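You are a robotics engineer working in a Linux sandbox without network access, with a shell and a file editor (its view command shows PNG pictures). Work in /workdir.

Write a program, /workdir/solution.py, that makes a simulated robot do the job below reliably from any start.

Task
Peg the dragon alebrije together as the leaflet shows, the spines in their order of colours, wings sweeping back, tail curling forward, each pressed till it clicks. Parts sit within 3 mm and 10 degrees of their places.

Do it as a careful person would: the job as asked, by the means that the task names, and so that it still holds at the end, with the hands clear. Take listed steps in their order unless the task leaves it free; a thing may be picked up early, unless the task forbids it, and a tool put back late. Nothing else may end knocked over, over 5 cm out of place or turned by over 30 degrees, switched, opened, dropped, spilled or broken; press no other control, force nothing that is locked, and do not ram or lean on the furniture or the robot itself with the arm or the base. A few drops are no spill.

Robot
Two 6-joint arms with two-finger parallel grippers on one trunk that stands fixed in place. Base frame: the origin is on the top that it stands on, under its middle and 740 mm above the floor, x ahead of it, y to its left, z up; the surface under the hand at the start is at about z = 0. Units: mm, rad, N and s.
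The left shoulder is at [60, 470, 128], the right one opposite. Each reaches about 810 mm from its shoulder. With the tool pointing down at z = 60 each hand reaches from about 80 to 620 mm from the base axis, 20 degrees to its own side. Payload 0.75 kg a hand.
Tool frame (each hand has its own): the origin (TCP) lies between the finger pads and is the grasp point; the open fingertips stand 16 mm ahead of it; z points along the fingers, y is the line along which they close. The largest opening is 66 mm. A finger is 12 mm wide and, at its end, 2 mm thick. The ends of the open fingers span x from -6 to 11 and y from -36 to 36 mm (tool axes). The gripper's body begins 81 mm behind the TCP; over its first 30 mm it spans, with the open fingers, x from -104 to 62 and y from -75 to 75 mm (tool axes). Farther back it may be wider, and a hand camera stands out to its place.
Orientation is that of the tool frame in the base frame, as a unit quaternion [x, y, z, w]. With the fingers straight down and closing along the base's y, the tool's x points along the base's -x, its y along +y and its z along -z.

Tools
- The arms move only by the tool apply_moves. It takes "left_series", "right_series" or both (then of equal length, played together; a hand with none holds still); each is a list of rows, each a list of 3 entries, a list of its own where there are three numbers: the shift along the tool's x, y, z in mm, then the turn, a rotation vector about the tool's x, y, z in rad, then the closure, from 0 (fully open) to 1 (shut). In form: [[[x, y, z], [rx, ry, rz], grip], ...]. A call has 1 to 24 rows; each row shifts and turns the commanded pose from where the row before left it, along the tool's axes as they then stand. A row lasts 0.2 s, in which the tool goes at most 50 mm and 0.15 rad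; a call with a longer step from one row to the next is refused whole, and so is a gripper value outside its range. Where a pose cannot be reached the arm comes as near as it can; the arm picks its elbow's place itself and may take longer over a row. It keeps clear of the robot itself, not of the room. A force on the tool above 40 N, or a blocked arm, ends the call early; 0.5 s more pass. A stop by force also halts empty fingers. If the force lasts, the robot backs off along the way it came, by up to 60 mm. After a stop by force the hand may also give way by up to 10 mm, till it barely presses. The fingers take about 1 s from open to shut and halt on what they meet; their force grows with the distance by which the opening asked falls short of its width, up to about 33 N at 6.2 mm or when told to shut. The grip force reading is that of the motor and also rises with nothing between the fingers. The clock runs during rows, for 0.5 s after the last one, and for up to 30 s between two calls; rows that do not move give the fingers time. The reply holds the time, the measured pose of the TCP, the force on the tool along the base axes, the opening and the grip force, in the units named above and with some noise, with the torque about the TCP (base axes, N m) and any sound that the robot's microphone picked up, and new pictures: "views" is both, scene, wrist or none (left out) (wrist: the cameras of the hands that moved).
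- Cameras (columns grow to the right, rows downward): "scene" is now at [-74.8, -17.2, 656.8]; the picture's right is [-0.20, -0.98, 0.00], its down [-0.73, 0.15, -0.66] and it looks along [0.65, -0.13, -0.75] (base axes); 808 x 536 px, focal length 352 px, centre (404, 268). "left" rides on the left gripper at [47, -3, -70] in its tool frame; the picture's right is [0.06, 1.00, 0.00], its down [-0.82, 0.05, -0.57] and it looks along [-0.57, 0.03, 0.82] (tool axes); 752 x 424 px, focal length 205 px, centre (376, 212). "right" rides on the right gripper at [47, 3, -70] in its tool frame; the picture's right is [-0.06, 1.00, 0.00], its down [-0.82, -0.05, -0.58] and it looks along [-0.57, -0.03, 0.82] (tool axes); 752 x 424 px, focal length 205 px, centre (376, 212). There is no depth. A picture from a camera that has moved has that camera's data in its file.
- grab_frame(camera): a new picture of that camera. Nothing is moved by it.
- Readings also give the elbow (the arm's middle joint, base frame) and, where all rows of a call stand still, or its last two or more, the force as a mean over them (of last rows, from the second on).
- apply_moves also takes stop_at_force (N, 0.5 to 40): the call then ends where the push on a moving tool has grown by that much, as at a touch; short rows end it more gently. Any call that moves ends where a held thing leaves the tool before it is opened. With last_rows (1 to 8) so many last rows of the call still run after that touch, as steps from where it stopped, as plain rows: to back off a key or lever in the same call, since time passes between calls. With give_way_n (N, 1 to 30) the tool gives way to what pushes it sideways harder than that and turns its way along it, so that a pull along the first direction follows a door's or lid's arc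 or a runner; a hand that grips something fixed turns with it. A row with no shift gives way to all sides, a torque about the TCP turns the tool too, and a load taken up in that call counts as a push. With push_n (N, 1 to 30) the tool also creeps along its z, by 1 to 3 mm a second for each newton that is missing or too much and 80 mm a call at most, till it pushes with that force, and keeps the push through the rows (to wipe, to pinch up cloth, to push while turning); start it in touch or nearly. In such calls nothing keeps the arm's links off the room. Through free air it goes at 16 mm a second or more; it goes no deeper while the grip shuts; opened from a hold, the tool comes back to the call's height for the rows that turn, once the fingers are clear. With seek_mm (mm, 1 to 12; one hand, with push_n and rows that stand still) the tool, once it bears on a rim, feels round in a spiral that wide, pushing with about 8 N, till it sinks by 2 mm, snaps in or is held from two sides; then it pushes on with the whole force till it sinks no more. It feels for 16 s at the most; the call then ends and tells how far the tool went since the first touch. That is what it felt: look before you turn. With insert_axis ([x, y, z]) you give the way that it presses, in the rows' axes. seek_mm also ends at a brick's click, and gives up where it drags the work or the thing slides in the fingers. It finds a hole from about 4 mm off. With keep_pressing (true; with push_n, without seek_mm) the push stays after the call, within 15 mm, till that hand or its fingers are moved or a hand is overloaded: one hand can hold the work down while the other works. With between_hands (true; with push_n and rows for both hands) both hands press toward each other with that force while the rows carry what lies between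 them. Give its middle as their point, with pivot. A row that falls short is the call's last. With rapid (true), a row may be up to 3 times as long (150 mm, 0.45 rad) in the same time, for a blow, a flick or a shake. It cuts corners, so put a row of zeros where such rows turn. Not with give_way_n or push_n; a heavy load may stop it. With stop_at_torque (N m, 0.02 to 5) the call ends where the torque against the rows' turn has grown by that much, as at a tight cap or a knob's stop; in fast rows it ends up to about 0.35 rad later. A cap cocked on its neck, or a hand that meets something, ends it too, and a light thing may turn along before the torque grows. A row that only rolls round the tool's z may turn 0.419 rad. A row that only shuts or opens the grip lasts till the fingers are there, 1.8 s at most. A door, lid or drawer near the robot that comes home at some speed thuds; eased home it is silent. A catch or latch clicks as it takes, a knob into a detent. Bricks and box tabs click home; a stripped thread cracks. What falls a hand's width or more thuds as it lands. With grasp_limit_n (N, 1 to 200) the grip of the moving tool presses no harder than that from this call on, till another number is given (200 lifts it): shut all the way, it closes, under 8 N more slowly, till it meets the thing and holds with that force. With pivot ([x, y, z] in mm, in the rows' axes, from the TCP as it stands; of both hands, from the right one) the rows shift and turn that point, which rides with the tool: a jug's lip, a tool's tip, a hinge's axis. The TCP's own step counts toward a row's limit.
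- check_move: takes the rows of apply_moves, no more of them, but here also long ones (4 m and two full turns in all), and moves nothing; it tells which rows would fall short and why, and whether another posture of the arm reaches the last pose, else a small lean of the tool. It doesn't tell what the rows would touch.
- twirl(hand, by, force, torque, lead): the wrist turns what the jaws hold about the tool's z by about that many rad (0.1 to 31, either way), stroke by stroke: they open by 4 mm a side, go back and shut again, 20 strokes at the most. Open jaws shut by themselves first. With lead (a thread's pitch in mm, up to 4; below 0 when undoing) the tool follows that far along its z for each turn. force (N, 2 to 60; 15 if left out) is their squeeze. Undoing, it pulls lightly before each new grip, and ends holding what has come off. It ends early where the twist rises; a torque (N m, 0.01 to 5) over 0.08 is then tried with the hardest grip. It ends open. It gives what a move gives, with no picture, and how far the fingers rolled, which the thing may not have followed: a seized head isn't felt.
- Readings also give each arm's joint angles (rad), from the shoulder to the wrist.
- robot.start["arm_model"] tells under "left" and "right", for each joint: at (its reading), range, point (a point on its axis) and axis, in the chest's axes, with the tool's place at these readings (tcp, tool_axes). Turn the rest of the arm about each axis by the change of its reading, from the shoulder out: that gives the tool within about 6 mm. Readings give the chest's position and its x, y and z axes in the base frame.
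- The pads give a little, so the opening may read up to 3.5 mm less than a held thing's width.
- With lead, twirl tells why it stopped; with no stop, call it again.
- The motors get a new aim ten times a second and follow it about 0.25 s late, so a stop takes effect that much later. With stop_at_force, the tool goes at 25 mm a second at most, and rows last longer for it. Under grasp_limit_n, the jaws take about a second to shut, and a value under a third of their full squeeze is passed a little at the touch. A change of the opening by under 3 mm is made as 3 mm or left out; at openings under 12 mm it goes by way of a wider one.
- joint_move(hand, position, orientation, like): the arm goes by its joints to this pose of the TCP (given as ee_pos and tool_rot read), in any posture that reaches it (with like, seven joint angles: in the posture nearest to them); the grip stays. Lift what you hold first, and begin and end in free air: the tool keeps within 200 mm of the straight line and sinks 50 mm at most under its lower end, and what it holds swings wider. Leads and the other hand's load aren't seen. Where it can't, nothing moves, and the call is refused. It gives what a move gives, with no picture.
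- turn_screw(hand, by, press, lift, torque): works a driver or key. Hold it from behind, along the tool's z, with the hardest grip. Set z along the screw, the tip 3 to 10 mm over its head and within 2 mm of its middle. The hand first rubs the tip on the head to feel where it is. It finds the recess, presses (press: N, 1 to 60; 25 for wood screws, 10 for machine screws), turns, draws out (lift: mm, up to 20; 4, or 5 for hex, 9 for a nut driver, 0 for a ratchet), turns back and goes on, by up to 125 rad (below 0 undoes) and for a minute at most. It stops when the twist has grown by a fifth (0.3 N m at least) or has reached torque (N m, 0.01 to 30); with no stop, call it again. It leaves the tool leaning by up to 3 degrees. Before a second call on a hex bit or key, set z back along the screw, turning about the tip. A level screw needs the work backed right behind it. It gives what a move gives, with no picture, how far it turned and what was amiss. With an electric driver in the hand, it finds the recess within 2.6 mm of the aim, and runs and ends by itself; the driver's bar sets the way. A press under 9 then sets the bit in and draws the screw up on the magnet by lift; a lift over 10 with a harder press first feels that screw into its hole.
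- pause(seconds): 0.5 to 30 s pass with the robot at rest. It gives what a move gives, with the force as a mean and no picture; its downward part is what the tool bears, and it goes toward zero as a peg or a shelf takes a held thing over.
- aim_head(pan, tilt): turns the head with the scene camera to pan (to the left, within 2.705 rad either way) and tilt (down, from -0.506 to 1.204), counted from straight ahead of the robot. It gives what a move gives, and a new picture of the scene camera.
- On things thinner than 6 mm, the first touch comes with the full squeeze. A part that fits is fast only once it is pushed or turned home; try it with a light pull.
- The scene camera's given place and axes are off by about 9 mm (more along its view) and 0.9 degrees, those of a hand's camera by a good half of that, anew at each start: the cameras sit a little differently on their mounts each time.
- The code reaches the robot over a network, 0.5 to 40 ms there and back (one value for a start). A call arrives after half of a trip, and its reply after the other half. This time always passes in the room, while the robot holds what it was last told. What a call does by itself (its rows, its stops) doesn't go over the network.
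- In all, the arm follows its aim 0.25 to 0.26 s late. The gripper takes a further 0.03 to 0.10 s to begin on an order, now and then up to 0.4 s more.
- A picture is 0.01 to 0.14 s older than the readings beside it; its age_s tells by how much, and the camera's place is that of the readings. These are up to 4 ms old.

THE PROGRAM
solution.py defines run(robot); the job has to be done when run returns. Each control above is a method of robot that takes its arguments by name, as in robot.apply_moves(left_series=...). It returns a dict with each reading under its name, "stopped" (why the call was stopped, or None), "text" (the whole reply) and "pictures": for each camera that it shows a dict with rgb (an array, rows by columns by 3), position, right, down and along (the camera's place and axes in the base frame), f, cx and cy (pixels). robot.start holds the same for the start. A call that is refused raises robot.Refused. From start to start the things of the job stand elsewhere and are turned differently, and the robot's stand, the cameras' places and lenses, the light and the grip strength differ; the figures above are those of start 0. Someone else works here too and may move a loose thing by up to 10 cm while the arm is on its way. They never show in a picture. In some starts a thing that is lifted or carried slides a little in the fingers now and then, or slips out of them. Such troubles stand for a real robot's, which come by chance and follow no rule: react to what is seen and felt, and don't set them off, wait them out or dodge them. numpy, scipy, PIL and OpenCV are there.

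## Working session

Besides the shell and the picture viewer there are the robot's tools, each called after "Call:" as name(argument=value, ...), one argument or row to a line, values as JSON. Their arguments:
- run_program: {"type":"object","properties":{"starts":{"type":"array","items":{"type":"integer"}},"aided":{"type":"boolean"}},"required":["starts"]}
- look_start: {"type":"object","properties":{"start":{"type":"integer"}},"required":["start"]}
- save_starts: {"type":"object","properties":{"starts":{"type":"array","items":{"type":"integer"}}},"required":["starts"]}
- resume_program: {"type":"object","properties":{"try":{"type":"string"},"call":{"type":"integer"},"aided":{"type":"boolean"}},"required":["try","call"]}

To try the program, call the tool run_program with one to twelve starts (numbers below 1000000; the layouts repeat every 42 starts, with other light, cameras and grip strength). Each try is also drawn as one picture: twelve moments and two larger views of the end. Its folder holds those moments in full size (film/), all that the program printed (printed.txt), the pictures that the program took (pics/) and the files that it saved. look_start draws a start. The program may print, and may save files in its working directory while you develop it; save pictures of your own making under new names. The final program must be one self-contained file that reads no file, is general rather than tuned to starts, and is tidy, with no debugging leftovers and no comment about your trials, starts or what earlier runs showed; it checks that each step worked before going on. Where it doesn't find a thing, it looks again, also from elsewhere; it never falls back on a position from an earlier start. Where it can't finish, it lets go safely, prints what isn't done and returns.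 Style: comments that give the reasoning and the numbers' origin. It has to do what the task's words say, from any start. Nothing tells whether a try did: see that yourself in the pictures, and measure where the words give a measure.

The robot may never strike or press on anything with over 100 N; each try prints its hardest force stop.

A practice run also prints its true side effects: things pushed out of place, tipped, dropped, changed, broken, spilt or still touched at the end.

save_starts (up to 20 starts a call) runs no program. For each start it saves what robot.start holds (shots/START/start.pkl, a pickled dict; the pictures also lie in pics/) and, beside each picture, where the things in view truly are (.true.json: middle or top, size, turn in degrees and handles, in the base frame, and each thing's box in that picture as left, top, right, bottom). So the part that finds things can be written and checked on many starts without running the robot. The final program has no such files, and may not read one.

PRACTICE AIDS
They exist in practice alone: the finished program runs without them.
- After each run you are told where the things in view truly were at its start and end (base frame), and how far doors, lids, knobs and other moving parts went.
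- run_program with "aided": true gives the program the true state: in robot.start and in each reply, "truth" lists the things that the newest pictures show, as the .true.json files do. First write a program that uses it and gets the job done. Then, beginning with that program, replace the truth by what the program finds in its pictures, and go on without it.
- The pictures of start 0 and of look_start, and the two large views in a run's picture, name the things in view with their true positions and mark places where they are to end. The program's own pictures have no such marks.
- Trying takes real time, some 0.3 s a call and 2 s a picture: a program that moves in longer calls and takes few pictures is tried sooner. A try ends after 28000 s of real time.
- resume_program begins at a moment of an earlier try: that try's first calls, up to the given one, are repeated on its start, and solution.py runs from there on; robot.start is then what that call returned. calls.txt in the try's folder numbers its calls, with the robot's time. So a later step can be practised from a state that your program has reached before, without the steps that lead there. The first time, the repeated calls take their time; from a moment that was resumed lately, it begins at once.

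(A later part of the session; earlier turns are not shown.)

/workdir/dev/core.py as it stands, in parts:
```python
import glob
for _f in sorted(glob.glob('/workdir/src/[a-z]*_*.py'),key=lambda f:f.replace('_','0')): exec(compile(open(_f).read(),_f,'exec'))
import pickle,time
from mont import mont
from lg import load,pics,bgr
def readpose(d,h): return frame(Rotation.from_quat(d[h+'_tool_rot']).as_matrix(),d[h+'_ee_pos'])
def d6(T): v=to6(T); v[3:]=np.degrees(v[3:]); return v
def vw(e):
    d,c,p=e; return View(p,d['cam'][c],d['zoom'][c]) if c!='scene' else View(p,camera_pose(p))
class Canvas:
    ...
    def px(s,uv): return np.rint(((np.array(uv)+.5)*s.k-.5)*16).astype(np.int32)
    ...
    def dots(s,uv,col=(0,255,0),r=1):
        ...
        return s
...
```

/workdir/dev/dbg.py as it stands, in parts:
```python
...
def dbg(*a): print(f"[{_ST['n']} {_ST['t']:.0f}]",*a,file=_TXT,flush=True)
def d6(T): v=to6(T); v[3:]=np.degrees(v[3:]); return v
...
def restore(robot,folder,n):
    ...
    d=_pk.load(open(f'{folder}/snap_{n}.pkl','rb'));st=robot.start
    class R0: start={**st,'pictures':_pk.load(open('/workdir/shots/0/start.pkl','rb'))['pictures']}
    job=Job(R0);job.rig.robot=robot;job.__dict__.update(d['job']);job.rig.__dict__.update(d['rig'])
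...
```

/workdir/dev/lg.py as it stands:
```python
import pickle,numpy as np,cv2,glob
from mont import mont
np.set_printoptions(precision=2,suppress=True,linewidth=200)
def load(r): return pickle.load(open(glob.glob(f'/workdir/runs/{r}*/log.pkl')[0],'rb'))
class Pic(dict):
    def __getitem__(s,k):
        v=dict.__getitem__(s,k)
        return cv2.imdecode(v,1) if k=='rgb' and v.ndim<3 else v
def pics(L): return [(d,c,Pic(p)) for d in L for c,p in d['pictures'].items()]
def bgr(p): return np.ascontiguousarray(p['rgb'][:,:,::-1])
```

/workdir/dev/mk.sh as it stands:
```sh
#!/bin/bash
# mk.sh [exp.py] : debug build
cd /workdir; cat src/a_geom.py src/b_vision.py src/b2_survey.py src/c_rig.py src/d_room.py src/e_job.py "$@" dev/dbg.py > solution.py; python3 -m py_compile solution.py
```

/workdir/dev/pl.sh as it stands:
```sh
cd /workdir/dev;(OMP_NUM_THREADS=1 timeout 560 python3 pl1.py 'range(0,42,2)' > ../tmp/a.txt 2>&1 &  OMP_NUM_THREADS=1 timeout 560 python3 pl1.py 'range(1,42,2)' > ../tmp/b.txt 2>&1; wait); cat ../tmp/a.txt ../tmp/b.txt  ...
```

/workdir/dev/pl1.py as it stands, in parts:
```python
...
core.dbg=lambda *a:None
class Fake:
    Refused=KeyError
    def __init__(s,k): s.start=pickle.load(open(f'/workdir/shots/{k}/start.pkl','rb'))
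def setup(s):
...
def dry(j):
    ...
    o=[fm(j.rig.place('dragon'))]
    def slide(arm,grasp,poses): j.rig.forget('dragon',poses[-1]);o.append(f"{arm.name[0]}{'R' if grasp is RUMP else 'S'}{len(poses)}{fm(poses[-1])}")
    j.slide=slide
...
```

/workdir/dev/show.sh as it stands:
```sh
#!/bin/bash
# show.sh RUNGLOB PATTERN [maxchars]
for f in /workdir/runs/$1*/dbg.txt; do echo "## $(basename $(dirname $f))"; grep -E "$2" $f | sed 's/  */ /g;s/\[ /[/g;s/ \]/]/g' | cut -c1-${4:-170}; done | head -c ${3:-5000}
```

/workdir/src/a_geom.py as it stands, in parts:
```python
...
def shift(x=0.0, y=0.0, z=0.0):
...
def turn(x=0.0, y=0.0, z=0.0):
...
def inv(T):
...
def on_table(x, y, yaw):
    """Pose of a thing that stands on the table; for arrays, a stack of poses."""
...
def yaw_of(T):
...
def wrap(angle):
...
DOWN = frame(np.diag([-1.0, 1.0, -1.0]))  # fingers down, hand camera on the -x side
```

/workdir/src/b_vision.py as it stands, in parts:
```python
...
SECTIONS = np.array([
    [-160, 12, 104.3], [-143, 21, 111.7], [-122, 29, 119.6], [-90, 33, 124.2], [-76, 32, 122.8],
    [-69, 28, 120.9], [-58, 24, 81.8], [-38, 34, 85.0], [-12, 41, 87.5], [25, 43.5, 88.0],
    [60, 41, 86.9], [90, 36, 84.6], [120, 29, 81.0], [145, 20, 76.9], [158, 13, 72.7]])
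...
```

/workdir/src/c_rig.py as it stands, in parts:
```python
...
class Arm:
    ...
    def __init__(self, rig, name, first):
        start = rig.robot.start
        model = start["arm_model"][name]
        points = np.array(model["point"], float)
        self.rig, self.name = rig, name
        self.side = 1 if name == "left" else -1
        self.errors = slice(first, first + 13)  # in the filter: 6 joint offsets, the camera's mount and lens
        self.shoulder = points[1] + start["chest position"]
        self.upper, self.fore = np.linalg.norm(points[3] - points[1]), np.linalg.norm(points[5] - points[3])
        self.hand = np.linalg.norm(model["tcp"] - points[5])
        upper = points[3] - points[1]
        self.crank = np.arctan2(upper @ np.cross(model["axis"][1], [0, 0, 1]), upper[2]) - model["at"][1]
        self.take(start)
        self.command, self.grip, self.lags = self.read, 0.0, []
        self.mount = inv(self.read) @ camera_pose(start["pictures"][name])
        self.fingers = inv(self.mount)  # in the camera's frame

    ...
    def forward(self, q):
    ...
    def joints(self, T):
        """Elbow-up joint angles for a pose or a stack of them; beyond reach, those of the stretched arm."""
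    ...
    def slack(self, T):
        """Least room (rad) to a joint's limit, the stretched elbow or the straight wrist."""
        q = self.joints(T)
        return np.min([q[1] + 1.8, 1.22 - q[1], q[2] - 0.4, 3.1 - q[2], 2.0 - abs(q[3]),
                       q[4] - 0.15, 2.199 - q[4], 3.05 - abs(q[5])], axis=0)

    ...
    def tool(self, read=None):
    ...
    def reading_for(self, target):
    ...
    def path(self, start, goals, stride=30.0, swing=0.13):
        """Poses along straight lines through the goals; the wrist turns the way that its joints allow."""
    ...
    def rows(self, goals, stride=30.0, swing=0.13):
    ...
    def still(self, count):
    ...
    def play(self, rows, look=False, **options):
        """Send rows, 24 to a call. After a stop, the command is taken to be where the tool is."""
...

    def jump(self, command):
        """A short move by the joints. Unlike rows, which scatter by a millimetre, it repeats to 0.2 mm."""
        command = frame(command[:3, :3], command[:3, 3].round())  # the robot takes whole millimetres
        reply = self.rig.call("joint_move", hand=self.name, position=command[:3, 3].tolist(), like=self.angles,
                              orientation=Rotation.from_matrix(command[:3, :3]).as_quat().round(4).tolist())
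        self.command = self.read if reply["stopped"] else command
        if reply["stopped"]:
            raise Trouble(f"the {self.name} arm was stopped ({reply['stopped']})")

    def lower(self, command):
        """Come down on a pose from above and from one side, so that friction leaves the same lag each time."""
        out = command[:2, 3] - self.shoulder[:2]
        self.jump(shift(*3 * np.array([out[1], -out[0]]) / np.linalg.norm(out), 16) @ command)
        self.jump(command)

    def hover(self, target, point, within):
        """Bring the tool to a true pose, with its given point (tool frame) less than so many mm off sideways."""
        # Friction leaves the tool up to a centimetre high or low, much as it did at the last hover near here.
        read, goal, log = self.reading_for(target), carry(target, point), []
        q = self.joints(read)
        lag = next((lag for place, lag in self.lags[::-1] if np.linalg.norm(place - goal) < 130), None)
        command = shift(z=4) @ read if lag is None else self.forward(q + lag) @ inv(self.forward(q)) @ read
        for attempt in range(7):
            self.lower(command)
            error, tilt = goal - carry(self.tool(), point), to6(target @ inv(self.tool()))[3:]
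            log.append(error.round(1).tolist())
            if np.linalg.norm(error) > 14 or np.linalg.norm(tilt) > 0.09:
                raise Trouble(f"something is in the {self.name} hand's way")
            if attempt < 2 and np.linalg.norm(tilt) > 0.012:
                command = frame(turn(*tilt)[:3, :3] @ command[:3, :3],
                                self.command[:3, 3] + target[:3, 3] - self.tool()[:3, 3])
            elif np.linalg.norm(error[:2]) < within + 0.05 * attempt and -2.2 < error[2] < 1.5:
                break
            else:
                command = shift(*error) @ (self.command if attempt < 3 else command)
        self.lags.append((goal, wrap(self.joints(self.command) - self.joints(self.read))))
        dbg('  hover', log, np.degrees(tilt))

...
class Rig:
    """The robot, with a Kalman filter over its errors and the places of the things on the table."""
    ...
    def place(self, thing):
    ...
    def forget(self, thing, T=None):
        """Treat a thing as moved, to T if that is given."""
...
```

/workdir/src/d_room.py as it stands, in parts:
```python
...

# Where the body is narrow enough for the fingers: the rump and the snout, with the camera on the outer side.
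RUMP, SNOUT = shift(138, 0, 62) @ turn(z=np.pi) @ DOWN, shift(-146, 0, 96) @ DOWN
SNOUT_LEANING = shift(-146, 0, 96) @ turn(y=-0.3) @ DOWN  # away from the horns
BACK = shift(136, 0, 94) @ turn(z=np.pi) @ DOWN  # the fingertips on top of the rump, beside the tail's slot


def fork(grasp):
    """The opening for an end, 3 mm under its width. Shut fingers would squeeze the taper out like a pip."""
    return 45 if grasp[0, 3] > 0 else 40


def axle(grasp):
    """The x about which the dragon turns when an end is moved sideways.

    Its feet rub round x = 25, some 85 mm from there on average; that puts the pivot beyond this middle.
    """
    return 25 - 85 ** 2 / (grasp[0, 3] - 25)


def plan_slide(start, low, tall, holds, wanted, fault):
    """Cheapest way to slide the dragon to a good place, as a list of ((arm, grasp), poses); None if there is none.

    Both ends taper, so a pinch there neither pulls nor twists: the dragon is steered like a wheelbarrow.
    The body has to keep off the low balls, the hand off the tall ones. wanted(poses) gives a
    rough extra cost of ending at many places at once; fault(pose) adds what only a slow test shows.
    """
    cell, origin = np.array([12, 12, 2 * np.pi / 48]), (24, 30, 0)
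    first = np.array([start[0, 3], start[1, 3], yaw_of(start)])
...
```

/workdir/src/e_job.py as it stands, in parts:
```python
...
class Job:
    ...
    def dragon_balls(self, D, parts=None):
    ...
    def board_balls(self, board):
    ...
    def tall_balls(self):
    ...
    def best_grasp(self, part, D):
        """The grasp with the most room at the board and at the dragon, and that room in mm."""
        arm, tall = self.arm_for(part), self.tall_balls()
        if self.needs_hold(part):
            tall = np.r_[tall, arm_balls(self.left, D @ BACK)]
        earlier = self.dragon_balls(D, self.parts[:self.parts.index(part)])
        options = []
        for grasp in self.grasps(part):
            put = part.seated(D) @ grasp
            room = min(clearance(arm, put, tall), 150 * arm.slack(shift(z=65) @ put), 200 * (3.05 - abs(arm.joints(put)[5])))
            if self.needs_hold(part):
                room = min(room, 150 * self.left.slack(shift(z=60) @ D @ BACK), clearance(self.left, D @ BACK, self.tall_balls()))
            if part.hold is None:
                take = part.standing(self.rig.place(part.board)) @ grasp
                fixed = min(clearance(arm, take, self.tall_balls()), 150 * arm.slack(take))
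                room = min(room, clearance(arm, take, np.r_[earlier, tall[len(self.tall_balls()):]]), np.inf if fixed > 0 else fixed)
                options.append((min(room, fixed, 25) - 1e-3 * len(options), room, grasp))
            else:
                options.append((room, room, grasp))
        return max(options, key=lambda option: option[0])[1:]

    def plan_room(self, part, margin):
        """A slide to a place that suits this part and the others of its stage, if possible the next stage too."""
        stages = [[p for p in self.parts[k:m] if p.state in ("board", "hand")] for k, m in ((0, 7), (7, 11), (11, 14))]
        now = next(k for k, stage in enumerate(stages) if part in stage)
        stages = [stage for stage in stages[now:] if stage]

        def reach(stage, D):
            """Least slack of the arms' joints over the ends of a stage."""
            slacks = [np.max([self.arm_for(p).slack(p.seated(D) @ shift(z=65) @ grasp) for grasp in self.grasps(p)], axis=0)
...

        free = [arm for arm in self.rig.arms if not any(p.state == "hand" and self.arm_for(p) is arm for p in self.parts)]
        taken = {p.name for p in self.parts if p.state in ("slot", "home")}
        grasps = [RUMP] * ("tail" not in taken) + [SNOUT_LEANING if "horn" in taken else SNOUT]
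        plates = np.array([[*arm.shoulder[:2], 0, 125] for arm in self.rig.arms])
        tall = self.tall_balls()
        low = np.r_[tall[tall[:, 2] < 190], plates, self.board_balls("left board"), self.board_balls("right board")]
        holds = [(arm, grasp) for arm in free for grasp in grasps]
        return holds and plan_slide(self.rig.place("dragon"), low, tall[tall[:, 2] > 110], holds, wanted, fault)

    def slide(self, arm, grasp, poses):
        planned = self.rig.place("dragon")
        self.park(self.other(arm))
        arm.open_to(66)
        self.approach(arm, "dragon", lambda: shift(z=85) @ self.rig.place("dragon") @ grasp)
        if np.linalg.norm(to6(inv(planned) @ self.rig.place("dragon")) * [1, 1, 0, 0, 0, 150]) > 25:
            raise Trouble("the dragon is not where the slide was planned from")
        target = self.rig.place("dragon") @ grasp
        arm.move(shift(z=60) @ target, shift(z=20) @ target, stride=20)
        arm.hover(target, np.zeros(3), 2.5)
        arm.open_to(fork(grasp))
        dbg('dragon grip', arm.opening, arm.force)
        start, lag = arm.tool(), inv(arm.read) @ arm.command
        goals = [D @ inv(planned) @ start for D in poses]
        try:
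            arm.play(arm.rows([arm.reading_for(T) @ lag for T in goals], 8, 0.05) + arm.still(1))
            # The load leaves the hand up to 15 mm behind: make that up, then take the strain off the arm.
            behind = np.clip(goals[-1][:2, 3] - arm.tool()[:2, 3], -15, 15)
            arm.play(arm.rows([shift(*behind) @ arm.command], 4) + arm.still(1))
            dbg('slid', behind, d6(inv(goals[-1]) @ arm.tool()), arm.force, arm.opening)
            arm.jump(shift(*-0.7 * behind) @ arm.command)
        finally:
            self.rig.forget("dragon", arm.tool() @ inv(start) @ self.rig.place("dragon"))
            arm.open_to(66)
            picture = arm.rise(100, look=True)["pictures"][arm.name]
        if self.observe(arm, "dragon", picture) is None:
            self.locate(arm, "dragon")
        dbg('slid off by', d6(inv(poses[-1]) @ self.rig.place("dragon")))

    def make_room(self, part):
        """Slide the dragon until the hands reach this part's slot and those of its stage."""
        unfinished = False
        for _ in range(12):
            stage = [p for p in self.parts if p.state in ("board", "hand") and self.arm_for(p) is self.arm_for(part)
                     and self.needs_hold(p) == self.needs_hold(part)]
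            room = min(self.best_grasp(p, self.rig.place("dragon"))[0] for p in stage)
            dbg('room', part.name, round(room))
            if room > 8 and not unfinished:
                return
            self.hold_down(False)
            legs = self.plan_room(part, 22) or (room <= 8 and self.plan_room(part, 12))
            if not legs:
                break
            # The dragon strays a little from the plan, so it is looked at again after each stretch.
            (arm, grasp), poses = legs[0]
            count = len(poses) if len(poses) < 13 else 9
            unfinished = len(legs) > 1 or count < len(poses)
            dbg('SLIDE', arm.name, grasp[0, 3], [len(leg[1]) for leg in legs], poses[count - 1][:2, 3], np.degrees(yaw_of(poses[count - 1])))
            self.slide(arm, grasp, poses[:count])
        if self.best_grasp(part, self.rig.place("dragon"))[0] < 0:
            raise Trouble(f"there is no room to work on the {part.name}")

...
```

```bash
cd /workdir/dev; cat > sl.py <<'E'
from core import *
import sys,glob,os
# sl.py RUNGLOB : slides, hand vs true dragon
for f in sorted(glob.glob('/workdir/runs/'+sys.argv[1]+'*')):
  L=load(os.path.basename(f)+'/../'+os.path.basename(f));print('#',os.path.basename(f));D=None
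  ns=[int(l[1:].split()[0]) for l in open(f+'/dbg.txt') if 'dragon grip' in l]
  def tr(d):
    c=[t for t in d.get('truth',[]) if t.get('name')=='dragon body' and d['pictures']]
    return on_table(*c[0]['centre'][:2],np.radians(c[0]['yaw'])) if c else None
  for n in ns:
    i=next(i for i,d in enumerate(L) if d['n']==n);a=next(iter(L[i]['rows']))[:-7]
    D0=next(tr(d) for d in L[i::-1] if tr(d) is not None)
    j=next(j for j in range(i+1,len(L)) if L[j][a+'_grip_width']>60)-1
    D1=next(tr(d) for d in L[j:] if tr(d) is not None)
    h0,h1=inv(D0)@L[i]['tool'][a],inv(D1)@L[j]['tool'][a];m=inv(D0)@L[j]['tool'][a];dd=inv(D0)@D1
    f1=lambda T:f"({T[0,3]:.0f},{T[1,3]:.0f},{T[2,3]:.0f})"
    print(n,a[0],'hand',f1(h0),'->',f1(m),f"{np.degrees(wrap(yaw_of(m)-yaw_of(h0))):.0f}",'dragon',f"({dd[0,3]:.0f},{dd[1,3]:.0f},{np.degrees(yaw_of(dd)):.0f})",'rel',f1(h1),f"{np.degrees(wrap(yaw_of(h1)-yaw_of(h0))):.0f}",'op',*[f"{d[a+'_grip_width']}/{d[a+'_finger_force']:.0f}" for d in (L[i],L[j])],'F',np.round(L[j][a+'_force']).tolist(),'STOP'*any(d['stopped'] is not None for d in L[i:j+1]))
E
python3 sl.py 036 | head -c 6500; ../dev/show.sh 036_start37 'hover|grip|SLIDE' 1200
```

```text
# 036_start0
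32 r hand (-147,-1,93) -> (-25,78,89) -28 dragon (110,13,-26) rel (-150,-1,89) -2 op 42.2/10 39.6/1 F [-0.0, -1.0, -1.0] STOP
47 r hand (-146,-2,95) -> (-142,26,91) -9 dragon (6,7,-7) rel (-149,0,91) -2 op 41.8/10 39.2/1 F [1.0, 2.0, 0.0] STOP
475 l hand (142,-2,60) -> (-74,18,47) -7 dragon (-219,35,-6) rel (146,-2,47) -1 op 46.6/6 44.8/0 F [-4.0, 8.0, -2.0] STOP
# 036_start13
252 l hand (-147,-2,95) -> (-15,39,102) -1 dragon (136,44,2) rel (-151,-0,102) -3 op 42.2/10 39.6/1 F [-3.0, 6.0, -3.0] STOP
271 r hand (-146,-1,96) -> (-131,50,95) -14 dragon (14,20,-11) rel (-148,1,95) -3 op 42.5/12 41.1/6 F [5.0, 8.0, -0.0] 
287 r hand (138,0,61) -> (29,-86,55) -36 dragon (-87,-7,-33) rel (141,-2,55) -3 op 47.0/10 45.1/3 F [-1.0, -1.0, -2.0] STOP
# 036_start16
257 r hand (134,4,63) -> (135,25,54) 8 dragon (-3,4,7) rel (140,4,54) 1 op 47.3/15 44.1/3 F [-1.0, -3.0, -0.0] STOP
271 l hand (-150,-0,97) -> (-139,-48,96) 12 dragon (11,-14,13) rel (-155,1,96) -1 op 42.3/15 38.9/28 F [1.0, -1.0, -0.0] STOP
290 l hand (-150,1,95) -> (-149,-29,85) 8 dragon (5,-0,12) rel (-157,4,85) -4 op 42.6/16 40.9/0 F [4.0, -4.0, 1.0] STOP
303 l hand (-150,2,95) -> (-92,-65,86) 21 dragon (51,-7,24) rel (-154,5,86) -3 op 42.6/17 39.4/30 F [2.0, -2.0, -0.0] STOP
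316 l hand (-150,4,94) -> (-78,53,89) -15 dragon (72,23,-10) rel (-153,4,89) -5 op 42.3/16 39.4/30 F [0.0, -2.0, -0.0] STOP
329 l hand (-150,2,94) -> (-133,56,90) -16 dragon (17,20,-13) rel (-154,2,90) -3 op 42.0/16 39.1/28 F [5.0, -9.0, 4.0] STOP
# 036_start27
33 r hand (139,0,61) -> (135,31,58) 10 dragon (-6,9,8) rel (142,2,58) 2 op 47.0/12 44.5/30 F [1.0, 1.0, 1.0] STOP
46 r hand (139,2,61) -> (130,37,58) 12 dragon (-10,9,11) rel (142,1,58) 1 op 47.0/13 44.5/30 F [3.0, 2.0, -2.0] STOP
59 r hand (138,1,61) -> (96,40,56) 15 dragon (-43,6,13) rel (143,1,56) 2 op 47.2/12 43.9/29 F [3.0, 2.0, 3.0] STOP
72 r hand (138,0,59) -> (110,43,55) 16 dragon (-29,8,14) rel (143,0,55) 2 op 47.5/16 44.5/30 F [3.0, 2.0, 2.0] STOP
85 r hand (140,0,61) -> (125,19,56) 7 dragon (-17,5,6) rel (143,-1,56) 1 op 46.4/10 44.1/28 F [-0.0, 0.0, -1.0] STOP
98 r hand (138,-2,60) -> (78,13,56) 7 dragon (-61,-1,6) rel (139,-0,56) 1 op 47.0/14 44.8/30 F [-5.0, -7.0, -3.0] STOP
# 036_start37
# 036_start8
34 r hand (134,2,61) -> (95,32,57) 12 dragon (-40,7,10) rel (138,2,57) 2 op 46.8/12 44.2/29 F [5.0, 5.0, 1.0] STOP
49 r hand (132,1,60) -> (106,35,57) 14 dragon (-28,4,11) rel (138,5,57) 3 op 48.0/22 44.6/31 F [-0.0, -1.0, 2.0] STOP
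67 r hand (-148,2,95) -> (-146,-21,91) 6 dragon (9,-1,9) rel (-156,5,91) -3 op 42.7/19 37.2/22 F [1.0, 1.0, 2.0] STOP
80 r hand (-149,3,95) -> (-146,-23,91) 8 dragon (10,-3,9) rel (-157,4,91) -1 op 42.2/13 39.6/0 F [-1.0, 2.0, 1.0] STOP
95 r hand (-149,5,96) -> (-146,-18,92) 7 dragon (6,-5,6) rel (-153,3,92) 1 op 42.0/13 41.0/0 F [0.0, 2.0, 2.0] STOP
108 r hand (-148,3,95) -> (-143,-25,92) 9 dragon (11,-2,9) rel (-156,2,92) -0 op 42.0/13 39.6/0 F [1.0, -2.0, 0.0] STOP
## 036_start37
[25 78] SLIDE left -146.0 [4, 16] [234.32 -94.68] -97.92848612995319
[33 98] SLIDE left -146.0 [4, 16] [234.45 -94.69] -97.96043065376739
[41 118] SLIDE left -146.0 [4, 16] [234.39 -94.7] -97.93846449917685
[49 138] SLIDE left -146.0 [4, 16] [234.39 -94.72] -97.93368320905184
[57 158] SLIDE left -146.0 [4, 16] [234.39 -94.72] -97.93430535648272
[65 177] SLIDE left -146.0 [4, 16] [234.41 -94.71] -97.94342405064387
```

```bash
cd /workdir; awk -F'[][ ]' '$2>=24 && $2<=34' runs/036_start37/dbg.txt | sed 's/  */ /g;s/\[ /[/g;s/ \]/]/g' | cut -c1-200 | head -c 2000; echo; grep -n "TROUBLE\|hold " runs/036_start0/dbg.txt runs/036_start13/dbg.txt | cut -c1-200; cd dev; python3 - <<'E' | head -c 3000
from core import *
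L=load('036_start37')
for d in L:
    if 25<=d['n']<=31: print(d['n'],d['call'][:5],d['tool']['left'][:3,3].round(),np.round(d['left_force']),np.round(d['left_joint angles'],2),d['kw'].get('position'))
E
```

```text
[24 76] fingers [5.54 2.38 -9.95 -0.31 0.32 0.13] cal [-1.43 0.35 -0.17 3.55 0.12 -2.75]
[24 76] colours [0 1 2 3 4 5 6] [1.78 2.66 0.3 2.2 2.38 1.36 2.54]
[25 78] PIC 13 scene
[25 78] rough dragon 0.8 [268. -104.] -128.43379843822586
[25 78] rough left board 1.03 [284. 220.] -52.80336948095713
[25 78] rough right board 0.74 [352. -416.] -76.86759687645173
[25 78] changed dragon 0.0
[25 78] changed left board 0.0
[25 78] changed right board 0.0
[25 78] ===== red spine board
[25 78] room red spine -31
[25 78] SLIDE left -146.0 [4, 16] [234.32 -94.68] -97.92848612995319
[26 83] travel left [361.75 17.33 184.07] room 59 0
[27 88] PIC 14 left
[27 88] left dragon innov [-0.21 -0.51 -0.19 -0.01 -0.08 -0.11] True -> [271.13 -97.34 -127.97]
[30 92] TROUBLE something is in the left hand's way
[30 92] ===== red spine board
[30 92] travel left [290.6 464. 301.2] room 130 0
[33 98] PIC 15 scene
[33 98] rough dragon 0.8 [271.13 -101.34] -127.96043065376735
[33 98] rough left board 1.02 [284.35 224.04] -50.11860668417026
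[33 98] rough right board 0.74 [353.31 -411.75] -79.25723541099589
[33 98] survey dragon [3.15 2.46 0. 0. 0. 0.]
[33 98] survey left board [2.38 3.22 0. 0. 0. 3.44]
[33 98] survey right board [0. 0. 0. 0. 0. 0.]
[33 98] room red spine -31
[33 98] SLIDE left -146.0 [4, 16] [234.45 -94.69] -97.96043065376739
[34 102] travel left [361.85 17.75 184.08] room 63 0

runs/036_start0/dbg.txt:63:[37 104] TROUBLE the right arm was stopped (stopped in row 24 (right hand): the held thing left the tool; the commanded pose is now the measured one)
runs/036_start0/dbg.txt:82:[52 130] TROUBLE the right arm was stopped (stopped in row 5 (right hand): the held thing left the tool; the commanded pose is now the measured one)
runs/036_start0/dbg.txt:309:[342 496] hold [ 5.39 -4.07  8.81] [ 0.42  0.96 -0.99 -1.78  0.22 -0.15]
runs/036_start0/dbg.txt:393:[457 637] TROUBLE the robot refused a move (it found no way there; nothing moved)
runs/036_start0/dbg.txt:414:[483 688] TROUBLE the left arm was stopped (stopped (left hand): the held thing left the tool; the commanded pose is now the measured one)
runs/036_start0/dbg.txt:429:[498 712] hold [  5.37 -10.3    7.48] [ 0.83  0.97 -3.05 -1.04 -0.18  0.04]
runs/036_start13/dbg.txt:251:[258 396] TROUBLE the left arm was stopped (stopped in row 12 (left hand): the held thing left the tool; the commanded pose is now the measured one)
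runs/036_start13/dbg.txt:281:[292 460] TROUBLE the right arm was stopped (stopped in row 20 (right hand): the held thing left the tool; the commanded pose is now the measured one)
runs/036_start13/dbg.txt:296:[300 478] hold [ 0.33 -8.78  7.09] [-0.78 -1.91 -0.84  1.48 -0.46  0.08]
25 aim_h [283. 473. 310.] [-4. -1. -6.] [-0.05 -0.42  0.    1.7   0.08  1.84 -0.08] None
26 apply [283. 473. 311.] [-4.  1. -4.] [-0.05 -0.42  0.    1.7   0.08  1.84 -0.08] None
27 apply [363.  20. 177.] [-10.  13.  -3.] [ 0.96  0.83  0.    0.42  0.07  1.91 -1.3 ] None
28 apply [361.  19. 100.] [ 12. -17.   1.] [ 0.96  0.77  0.    0.8   0.06  1.61 -1.3 ] None
29 joint [359.  19.  96.] [ 11. -16.   1.] [ 0.96  0.77  0.    0.82  0.07  1.6  -1.29] [359.0, 15.0, 119.0]
30 joint [359.  19.  80.] [ 11. -16.   1.] [ 0.96  0.77  0.    0.87  0.07  1.55 -1.3 ] [362.0, 17.0, 103.0]
31 apply [292. 466. 297.] [6. 0. 3.] [-0.02 -0.39  0.    1.73  0.07  1.8  -0.05] None
```

```bash
cd /workdir; awk -F'[][ ]' '$2>=436 && $2<=475' runs/036_start0/dbg.txt | grep -v PIC | sed 's/  */ /g;s/\[ /[/g;s/ \]/]/g' | cut -c1-170 | head -c 3500; cd dev; python3 - <<'E' | head -c 3000
from core import *
L=load('036_start0')
for d in L:
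    if 452<=d['n']<=459: print(d['n'],d['call'][:5],d['tool']['right'][:3,3].round(),np.round(d['right_force']),np.round(d['right_joint angles'],2),d['kw'].get('position'),d['tool']['left'][:3,3].round(),d['left_elbow'],d['right_elbow'])
E
```

```text
[436 609] REPLY None ['heard: snap']
[436 609] press 20 6.6 [3.86 5.09 22.55] 0.0
[440 612] ===== ear board
[440 612] room ear 8
[441 613] travel right [258.66 -357.93 165.35] room 73 0
[442 617] right right board innov [0.45 -2.16 -0.1 -0. -0.09 -0.07] True -> [304.82 -383.31 -74.54]
[444 620] right right board innov [-0.65 -0.43 -0.13 0.03 0.01 0.1] True -> [304.52 -383.15 -74.5]
[450 624] hover [[-0.0, 1.0, -0.1], [-0.2, -1.0, -0.1], [-0.4, 0.2, 0.0]] [0.18 -0.03 0.09]
[451 626] closed 5.9 [1.4 -0.39 7.2] [0.01 -0.27 0.55 -0.07 0.16 0.34]
[454 629] held 0.93 [-0.15 -0.26 0.36] [-0.06 -0.01 0.05] 5.9
[454 629] board 41 5
[454 629] right right board innov [-0.22 0.28 -0.18 0.08 -0. -0.2] True -> [304.68 -382.89 -74.7]
[454 629] travel right [312.41 -37.57 230.91] room 27 0
[455 634] held 0.86 [-0.55 -0.7 1.33] [-1.07 -0.1 0.9] 5.9
[455 634] right dragon innov [0.5 0.17 0.01 0.16 -0.08 0.] True -> [355.62 48.38 51.41]
[457 637] held 0.87 [-0.66 -1.26 0.65] [-0.62 -0.46 0.35] 5.9
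[457 637] right dragon innov [0.21 0.93 0.14 0.23 -0.09 0.05] True -> [355.42 48.44 51.45]
[457 637] TROUBLE the robot refused a move (it found no way there; nothing moved)
[457 637] ===== ear hand
[461 641] travel left [286.12 469.09 297.85] room 86 0
[462 646] travel right [288.46 -463.1 298.39] room 26 1
[465 654] rough dragon 0.58 [343.42 40.44] 58.326605864246346
[465 654] rough left board 0.88 [264.37 244.02] -65.90581907885931
[465 654] rough right board 0.92 [304.63 -390.96] -71.24484010550196
[465 654] survey dragon [-13.73 4.4 0. 0. 0. 6.88]
[465 654] survey left board [1.63 3.65 0. 0. 0. 0.]
[465 654] survey right board [7.72 -2.11 0. 0. 0. 3.44]
[465 654] room ear 8
[465 654] SLIDE left 138.0 [11] [191.54 -96.65] 43.9511123226764
[466 658] travel left [437.13 159.49 148.09] room 100 0
[467 664] left dragon innov [1.53 -0.92 -0.24 0.12 0.37 -0.48] True -> [357.91 49.61 50.98]
[474 670] hover [[0.0, -0.0, -4.6], [-0.0, 0.8, -3.7], [0.2, 0.1, 0.0]] [0.3 0.5 -0.06]
[475 672] dragon grip 46.6 [1.88 -1.8 3.75]
452 joint [ 263. -366.   53.] [-1.  1. -8.] [ 0.45 -0.22  0.    2.45  0.08  0.93 -1.45] [264.0, -357.0, 59.0] [445. 155.  95.] [213.1, 347.1, 363.1] [52.1, -473.9, 434.0]
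453 joint [ 264. -365.   66.] [-1. -0. -6.] [ 0.45 -0.26  0.    2.42  0.08  0.99 -1.44] [264.0, -357.0, 73.0] [445. 155.  95.] [213.1, 347.1, 363.1] [43.9, -478.1, 432.9]
454 apply [ 266. -365.  129.] [ 0.  1. -6.] [ 0.45 -0.36  0.    2.28  0.07  1.23 -1.42] None [445. 155.  95.] [213.1, 347.1, 363.1] [14.0, -491.8, 430.0]
455 apply [315. -36. 224.] [-10. -16.  -8.] [ 1.01  0.57  0.    0.74  0.07  1.85 -3.06] None [445. 155.  95.] [213.1, 347.1, 363.1] [171.9, -290.0, 348.1]
456 apply [317. -34. 173.] [11. 16.  4.] [ 1.01  0.55  0.    0.96  0.06  1.66 -3.06] None [445. 155.  95.] [213.1, 347.1, 363.1] [169.0, -295.0, 354.0]
457 apply [317. -34. 173.] [10. 16.  5.] [ 1.01  0.55  0.    0.96  0.06  1.66 -3.06] None [445. 155.  95.] [213.1, 347.1, 363.1] [169.0, -295.0, 354.0]
458 joint [317. -34. 173.] [10. 16.  4.] [ 1.01  0.55  0.    0.96  0.06  1.66 -3.06] [441.0, 160.0, 115.0] [442. 159. 102.] [214.0, 346.0, 361.1] [169.0, -295.0, 354.0]
459 joint [317. -34. 173.] [10. 14.  4.] [ 1.02  0.55  0.    0.96  0.06  1.66 -3.06] [443.0, 158.0, 132.0] [444. 156. 112.] [214.0, 346.0, 361.1] [169.0, -295.0, 354.0]
```

```bash
cd /workdir; python3 - <<'E'
import pickle
m=pickle.load(open('shots/0/start.pkl','rb'))['arm_model']['left'];print(m['range'])
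s=open('src/d_room.py').read()
a=s.index("# Where the body is narrow enough");b=s.index("def axle")
s=s[:a]+'''# Where the body is narrow enough for the fingers: the rump and the snout, with the camera on the outer side.
RUMP, SNOUT = shift(132, 0, 62) @ turn(z=np.pi) @ DOWN, shift(-139, 0, 96) @ DOWN
SNOUT_LEANING = shift(-143, 0, 96) @ turn(y=-0.3) @ DOWN  # away from the horns
BACK = shift(136, 0, 94) @ turn(z=np.pi) @ DOWN  # the fingertips on top of the rump, beside the tail's slot


def fork(grasp):
    """The opening that just nips an end with the pads' leading edges. Shut fingers would squeeze it out like a pip."""
    return 2 * np.interp(grasp[0, 3] - 6 * np.sign(grasp[0, 3]), *SECTIONS[:, :2].T) - 3.5


'''+s[b:]
open('src/d_room.py','w').write(s)

s=open('src/c_rig.py').read()
s=s.replace('''        q = self.joints(T)
        return np.min([q[1] + 1.8''','''        q = (self.joints(T).T - self.rig.state[self.errors][:6]).T
        return np.min([q[1] + 1.8''')
s=s.replace('''        lag = next((lag for place, lag in self.lags[::-1] if np.linalg.norm(place - goal) < 130), None)
        command = shift(z=4) @ read if lag is None else self.forward(q + lag) @ inv(self.forward(q)) @ read
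''','''        lag = next((lag for place, lag in self.lags[::-1] if np.linalg.norm(place - goal) < 60), self.lag())
        command = self.forward(q + lag) @ inv(self.forward(q)) @ read
''')
s=s.replace('''        self.lags.append((goal, wrap(self.joints(self.command) - self.joints(self.read))))
''','''        self.lags.append((goal, self.lag()))
''')
s=s.replace('''    def lower(self, command):''','''    def lag(self):
        return wrap(self.joints(self.command) - self.joints(self.read))

    def lower(self, command):''')
open('src/c_rig.py','w').write(s)

s=open('src/e_job.py').read()
s=s.replace("200 * (3.05 - abs(arm.joints(put)[5])))","200 * (3.02 - abs(arm.joints(put)[5] - self.rig.state[arm.errors][5])))")
s=s.replace('''            arm.play(arm.rows([arm.reading_for(T) @ lag for T in goals], 8, 0.05) + arm.still(1))
            # The load leaves the hand up to 15 mm behind: make that up, then take the strain off the arm.
            behind = np.clip(goals[-1][:2, 3] - arm.tool()[:2, 3], -15, 15)
            arm.play(arm.rows([shift(*behind) @ arm.command], 4) + arm.still(1))
            dbg('slid', behind, d6(inv(goals[-1]) @ arm.tool()), arm.force, arm.opening)
            arm.jump(shift(*-0.7 * behind) @ arm.command)
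''','''            commands = [arm.reading_for(T) @ lag for T in goals]
            arm.shove(commands)
            # The load leaves the hand up to 15 mm behind: make that up, then take the strain off the arm.
            behind = np.clip(goals[-1][:2, 3] - arm.tool()[:2, 3], -15, 15)
            dbg('slid', behind, d6(inv(goals[-1]) @ arm.tool()), arm.force, arm.opening)
            arm.shove([shift(*share * behind) @ commands[-1] for share in (1, 1, 0.2)])
''')
open('src/e_job.py','w').write(s)
s=open('src/c_rig.py').read()
s=s.replace('''    def jump(self, command):''','''    def shove(self, commands):
        """Go slowly through poses. A thing that rattles in the half-open fingers ends a call; then go on from there."""
        poses = self.path(self.command, commands, 8, 0.05)
        while poses:
            try:
                return self.play(self.rows(poses, 12, 0.1) + self.still(1))
            except Trouble as trouble:
                if "left the tool" not in str(trouble):
                    raise
                poses = poses[np.argmin([np.linalg.norm((T - self.read)[:2, 3]) for T in poses]) + 1:]

    def jump(self, command):''')
open('src/c_rig.py','w').write(s)
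E
dev/mk.sh; cd dev; OMP_NUM_THREADS=1 python3 pl1.py '[30,37,27,16,8]'
```

```text
[[-3.05433, 3.05433], [-1.81514, 1.22173], [0.0, 0.0], [0.03491, 3.10669], [-3.05433, 3.05433], [-1.8326, 2.19911], [-3.05433, 3.05433]]
30 (252,-58,-87) | rR6(254,48,-132) r29 | lS5(177,-8,-94) FAIL7 FAIL8 FAIL9 lS5(198,-69,-132) rR4(208,-33,-162) r-73 | lR1(213,-37,-154) r26 21s
37 (276,-98,-127) | lS4(238,-96,-97) rR9(269,-52,-29) lS1(268,-61,-22) rR6(233,-32,23) r34 | r28 | lR3(180,-60,15) r52 10s
27 (280,-50,-102) | rR6(301,70,-124) r30 | lS11(183,-118,-139) rR6(254,-66,176) r28 | r19 6s
16 (251,11,-160) | r41 | rR3(267,1,-138) lS3(230,-53,-160) rS3(225,-81,178) r26 | r18 6s
8 (276,-155,-14) | rR8(192,-118,46) rS9(314,16,31) r31 | r26 | lR8(199,-73,16) r51 6s
```

```bash
cd /workdir/dev; cat > pl2.py <<'E'
from pl1 import *
import pl1
s=int(sys.argv[1]);j=setup(s)
print({k:(j.rig.state[v]*[1,1,57.3]).round() for k,v in Rig.THINGS.items()},j.leaflet[:2,3],np.degrees(yaw_of(j.leaflet)))
for p in j.parts[:7]: p.state='home'
j.rig.forget('dragon',on_table(*eval(sys.argv[2])))
for m in (22,12,5):
    legs=j.plan_room(j.parts[7],m)
    print(m,legs and [(a.name,g[0,3],len(ps),ps[-1][:2,3].round(),round(np.degrees(yaw_of(ps[-1])))) for (a,g),ps in legs])
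im=np.full((700,1100,3),255,np.uint8)
def px(p): return int(550-p[1]),int(620-p[0])
for b,c in ((j.tall_balls(),(0,0,0)),(j.board_balls('left board'),(0,150,0)),(j.board_balls('right board'),(0,150,0)),(j.dragon_balls(j.rig.place('dragon')),(200,100,0))):
    for x in b: cv2.circle(im,px(x),int(x[3]),c,1)
for a in j.rig.arms: cv2.circle(im,px(a.shoulder),125,(0,0,200),1)
cv2.imwrite('/workdir/tmp/m.png',im)
E
OMP_NUM_THREADS=1 python3 pl2.py 30 '(254,48,np.radians(-132))';OMP_NUM_THREADS=1 python3 pl2.py 30 '(177,-8,np.radians(-94))'
```

```text
{'dragon': array([252., -58., -87.]), 'left board': array([225., 304., -67.]), 'right board': array([ 305., -369., -102.])} [388.94  22.5 ] -98.0
22 None
12 [('left', np.float64(-139.0), 5, array([177.,  -8.]), -95), ('right', np.float64(132.0), 7, array([192.,  74.]), -42), ('left', np.float64(132.0), 6, array([186., 111.]), 3), ('left', np.float64(-139.0), 5, array([249.,  83.]), 40)]
5 [('left', np.float64(-139.0), 5, array([177.,  -8.]), -95), ('right', np.float64(132.0), 7, array([192.,  74.]), -42), ('left', np.float64(132.0), 6, array([186., 111.]), 3), ('left', np.float64(-139.0), 5, array([249.,  83.]), 40)]
{'dragon': array([252., -58., -87.]), 'left board': array([225., 304., -67.]), 'right board': array([ 305., -369., -102.])} [388.94  22.5 ] -98.0
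22 None
12 None
5 None
```

View /workdir/tmp/m.png

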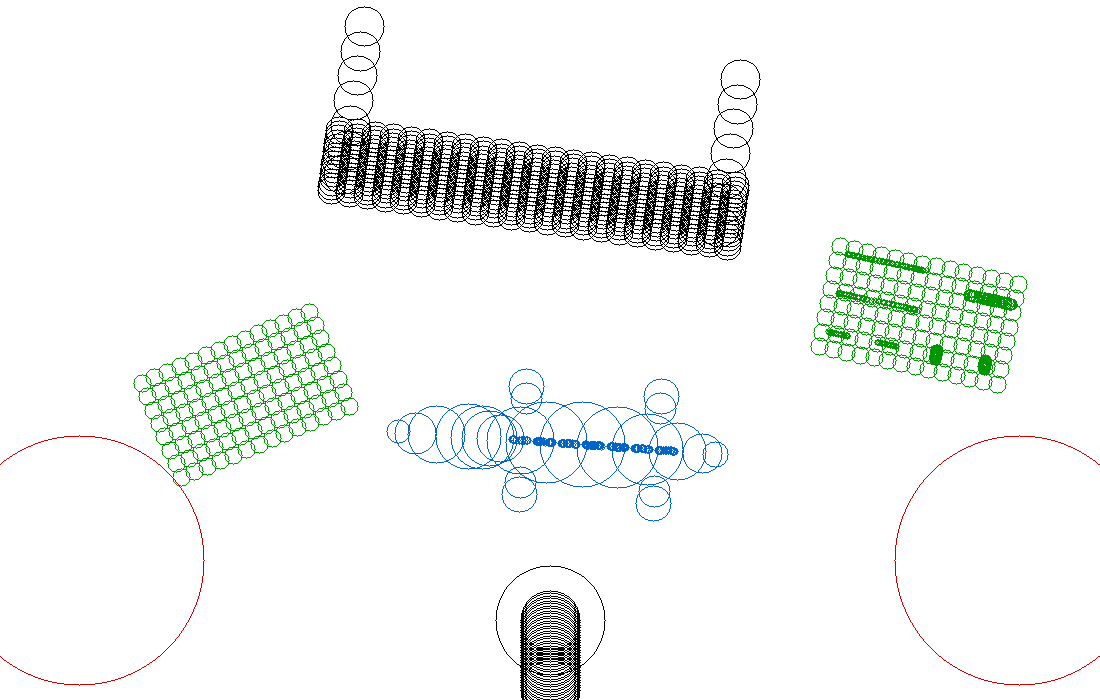

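```bash
cd /workdir; python3 - <<'E'
s=open('src/d_room.py').read()
s=s.replace("def plan_slide(start, low, tall, holds, wanted, fault):","def plan_slide(start, low, tall, holds, wanted, fault):")
open('src/d_room.py','w').write(s)
s=open('src/e_job.py').read()
s=s.replace("    def plan_room(self, part, margin):","    def plan_room(self, part, margin, squeeze=0):")
s=s.replace('''        return holds and plan_slide(self.rig.place("dragon"), low, tall[tall[:, 2] > 110], holds, wanted, fault)''',
'''        low, tall = (balls - [0, 0, 0, squeeze] for balls in (low, tall[tall[:, 2] > 125]))
        return holds and plan_slide(self.rig.place("dragon"), low, tall, holds, wanted, fault)''')
s=s.replace('''            legs = self.plan_room(part, 22) or (room <= 8 and self.plan_room(part, 12))
''','''            # The balls are drawn generously: where there is no way between them, they are made smaller.
            legs = self.plan_room(part, 22) or room <= 8 and (self.plan_room(part, 16, 7) or self.plan_room(part, 11, 14))
''')
open('src/e_job.py','w').write(s)
s=open('dev/pl1.py').read()
s=s.replace("j.rig.forget('dragon',poses[-1]);","j.rig.forget('dragon',poses[-1]@on_table(np.sign(grasp[0,3])*-4+4*R.randn(),4*R.randn(),0.035*R.randn()));")
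s=s.replace("class Fake:","R=np.random.RandomState(int(time.time())%1000)\nclass Fake:")
s=s.replace("{len(poses)}{fm(poses[-1])}","{len(poses)}")
open('dev/pl1.py','w').write(s)
E
dev/mk.sh; timeout 570 bash dev/pl.sh 2>&1 | tail -45 | cut -c1-150
```

```text
0 (364,-81,84) | rS8 r28 | r28 | lR11 r73 4s
2 (203,-167,176) | rR7 rS12 r42 | r28 | lR6 r46 6s
4 (240,33,144) | r63 | rS7 lR6 r28 | r36 4s
6 (296,48,103) | r22 | r28 | lR8 r70 2s
8 (276,-155,-14) | rR9 rS6 r41 | r28 | lR4 r49 5s
10 (292,-106,74) | rS9 r30 | r28 | lR8 r28 4s
12 (299,32,95) | r40 | r16 | lR7 r31 2s
14 (305,-84,157) | rS10 r33 | r21 | r21 2s
16 (251,11,-160) | r41 | lR3 lS5 rS2 lR3 r28 | r18 7s
18 (259,49,155) | r78 | lR9 lR9 r12 | r56 4s
20 (252,-147,-18) | rR9 rS5 r28 | r28 | lR2 r34 5s
22 (238,2,-116) | rR3 r29 | lS11 rR4 r27 | r21 6s
24 (220,-120,123) | rS6 r30 | r19 | lR5 r67 4s
26 (273,-23,-109) | rR4 r32 | lS7 rS2 rR2 r28 | r22 9s
28 (280,-55,136) | rS5 r48 | r14 | rR3 r21 4s
30 (252,-58,-87) | rR6 r31 | lS3 lS3 rR5 lS1 lR7 lS2 lR1 lS7 lR10 r28 | r43 23s
32 (324,-4,-117) | rR5 r76 | lS8 rS2 lR3 r28 | r30 8s
34 (249,49,-129) | r49 | lS9 rR3 r11 | r30 3s
36 (239,-75,-4) | rR6 rS2 r44 | r28 | lR7 r44 6s
38 (314,95,-161) | r41 | lS9 lR7 r23 | r36 4s
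40 (232,41,147) | r72 | rS3 r28 | lR9 lR6 r20 5s
1 (179,27,-81) | rR8 lS5 r40 | r22 | lR6 r30 6s
3 (241,-11,-166) | r29 | rR2 lS5 rS2 rR1 lR1 rS2 r28 | r15 10s
5 (291,-23,79) | rS3 r50 | r20 | lR7 r49 4s
7 (298,-7,69) | rS3 r52 | r25 | lR11 r69 4s
9 (219,-46,51) | rS2 r44 | r28 | lR8 r46 4s
11 (252,61,158) | r84 | lR9 lR9 lR5 r28 | r48 6s
13 (276,20,-145) | r39 | lS6 rS3 rR3 r28 | r19 6s
15 (174,-52,106) | rS3 r26 | r28 | lR6 r33 3s
17 (304,37,-134) | r35 | lS6 rS2 lR3 r28 | r24 6s
19 (272,45,23) | r36 | lR10 r28 | r36 2s
21 (228,88,-131) | r34 | lS9 lS4 rR3 r26 | r19 6s
23 (261,-41,36) | rS2 r20 | r22 | lR7 r76 4s
25 (282,15,154) | r43 | rS7 r28 | lR7 r18 4s
27 (280,-50,-102) | rR6 r32 | lS9 rR6 r28 | r30 6s
29 (223,-2,128) | r33 | r28 | lR3 r22 2s
31 (236,-104,50) | rS8 r46 | r28 | lR5 r65 4s
33 (203,-15,66) | r46 | rS1 r25 | lR7 r38 4s
35 (251,52,-47) | rR2 lS6 r26 | r14 | lR9 lR4 r44 6s
37 (276,-98,-127) | lS4 rR9 rS1 rR9 r18 | r24 | lR4 r12 9s
39 (241,-72,-158) | rR8 rS5 r46 | r18 | lR3 r31 5s
41 (221,-112,-69) | lS2 rR9 rR5 r41 | r14 | lR1 r25 7s
```

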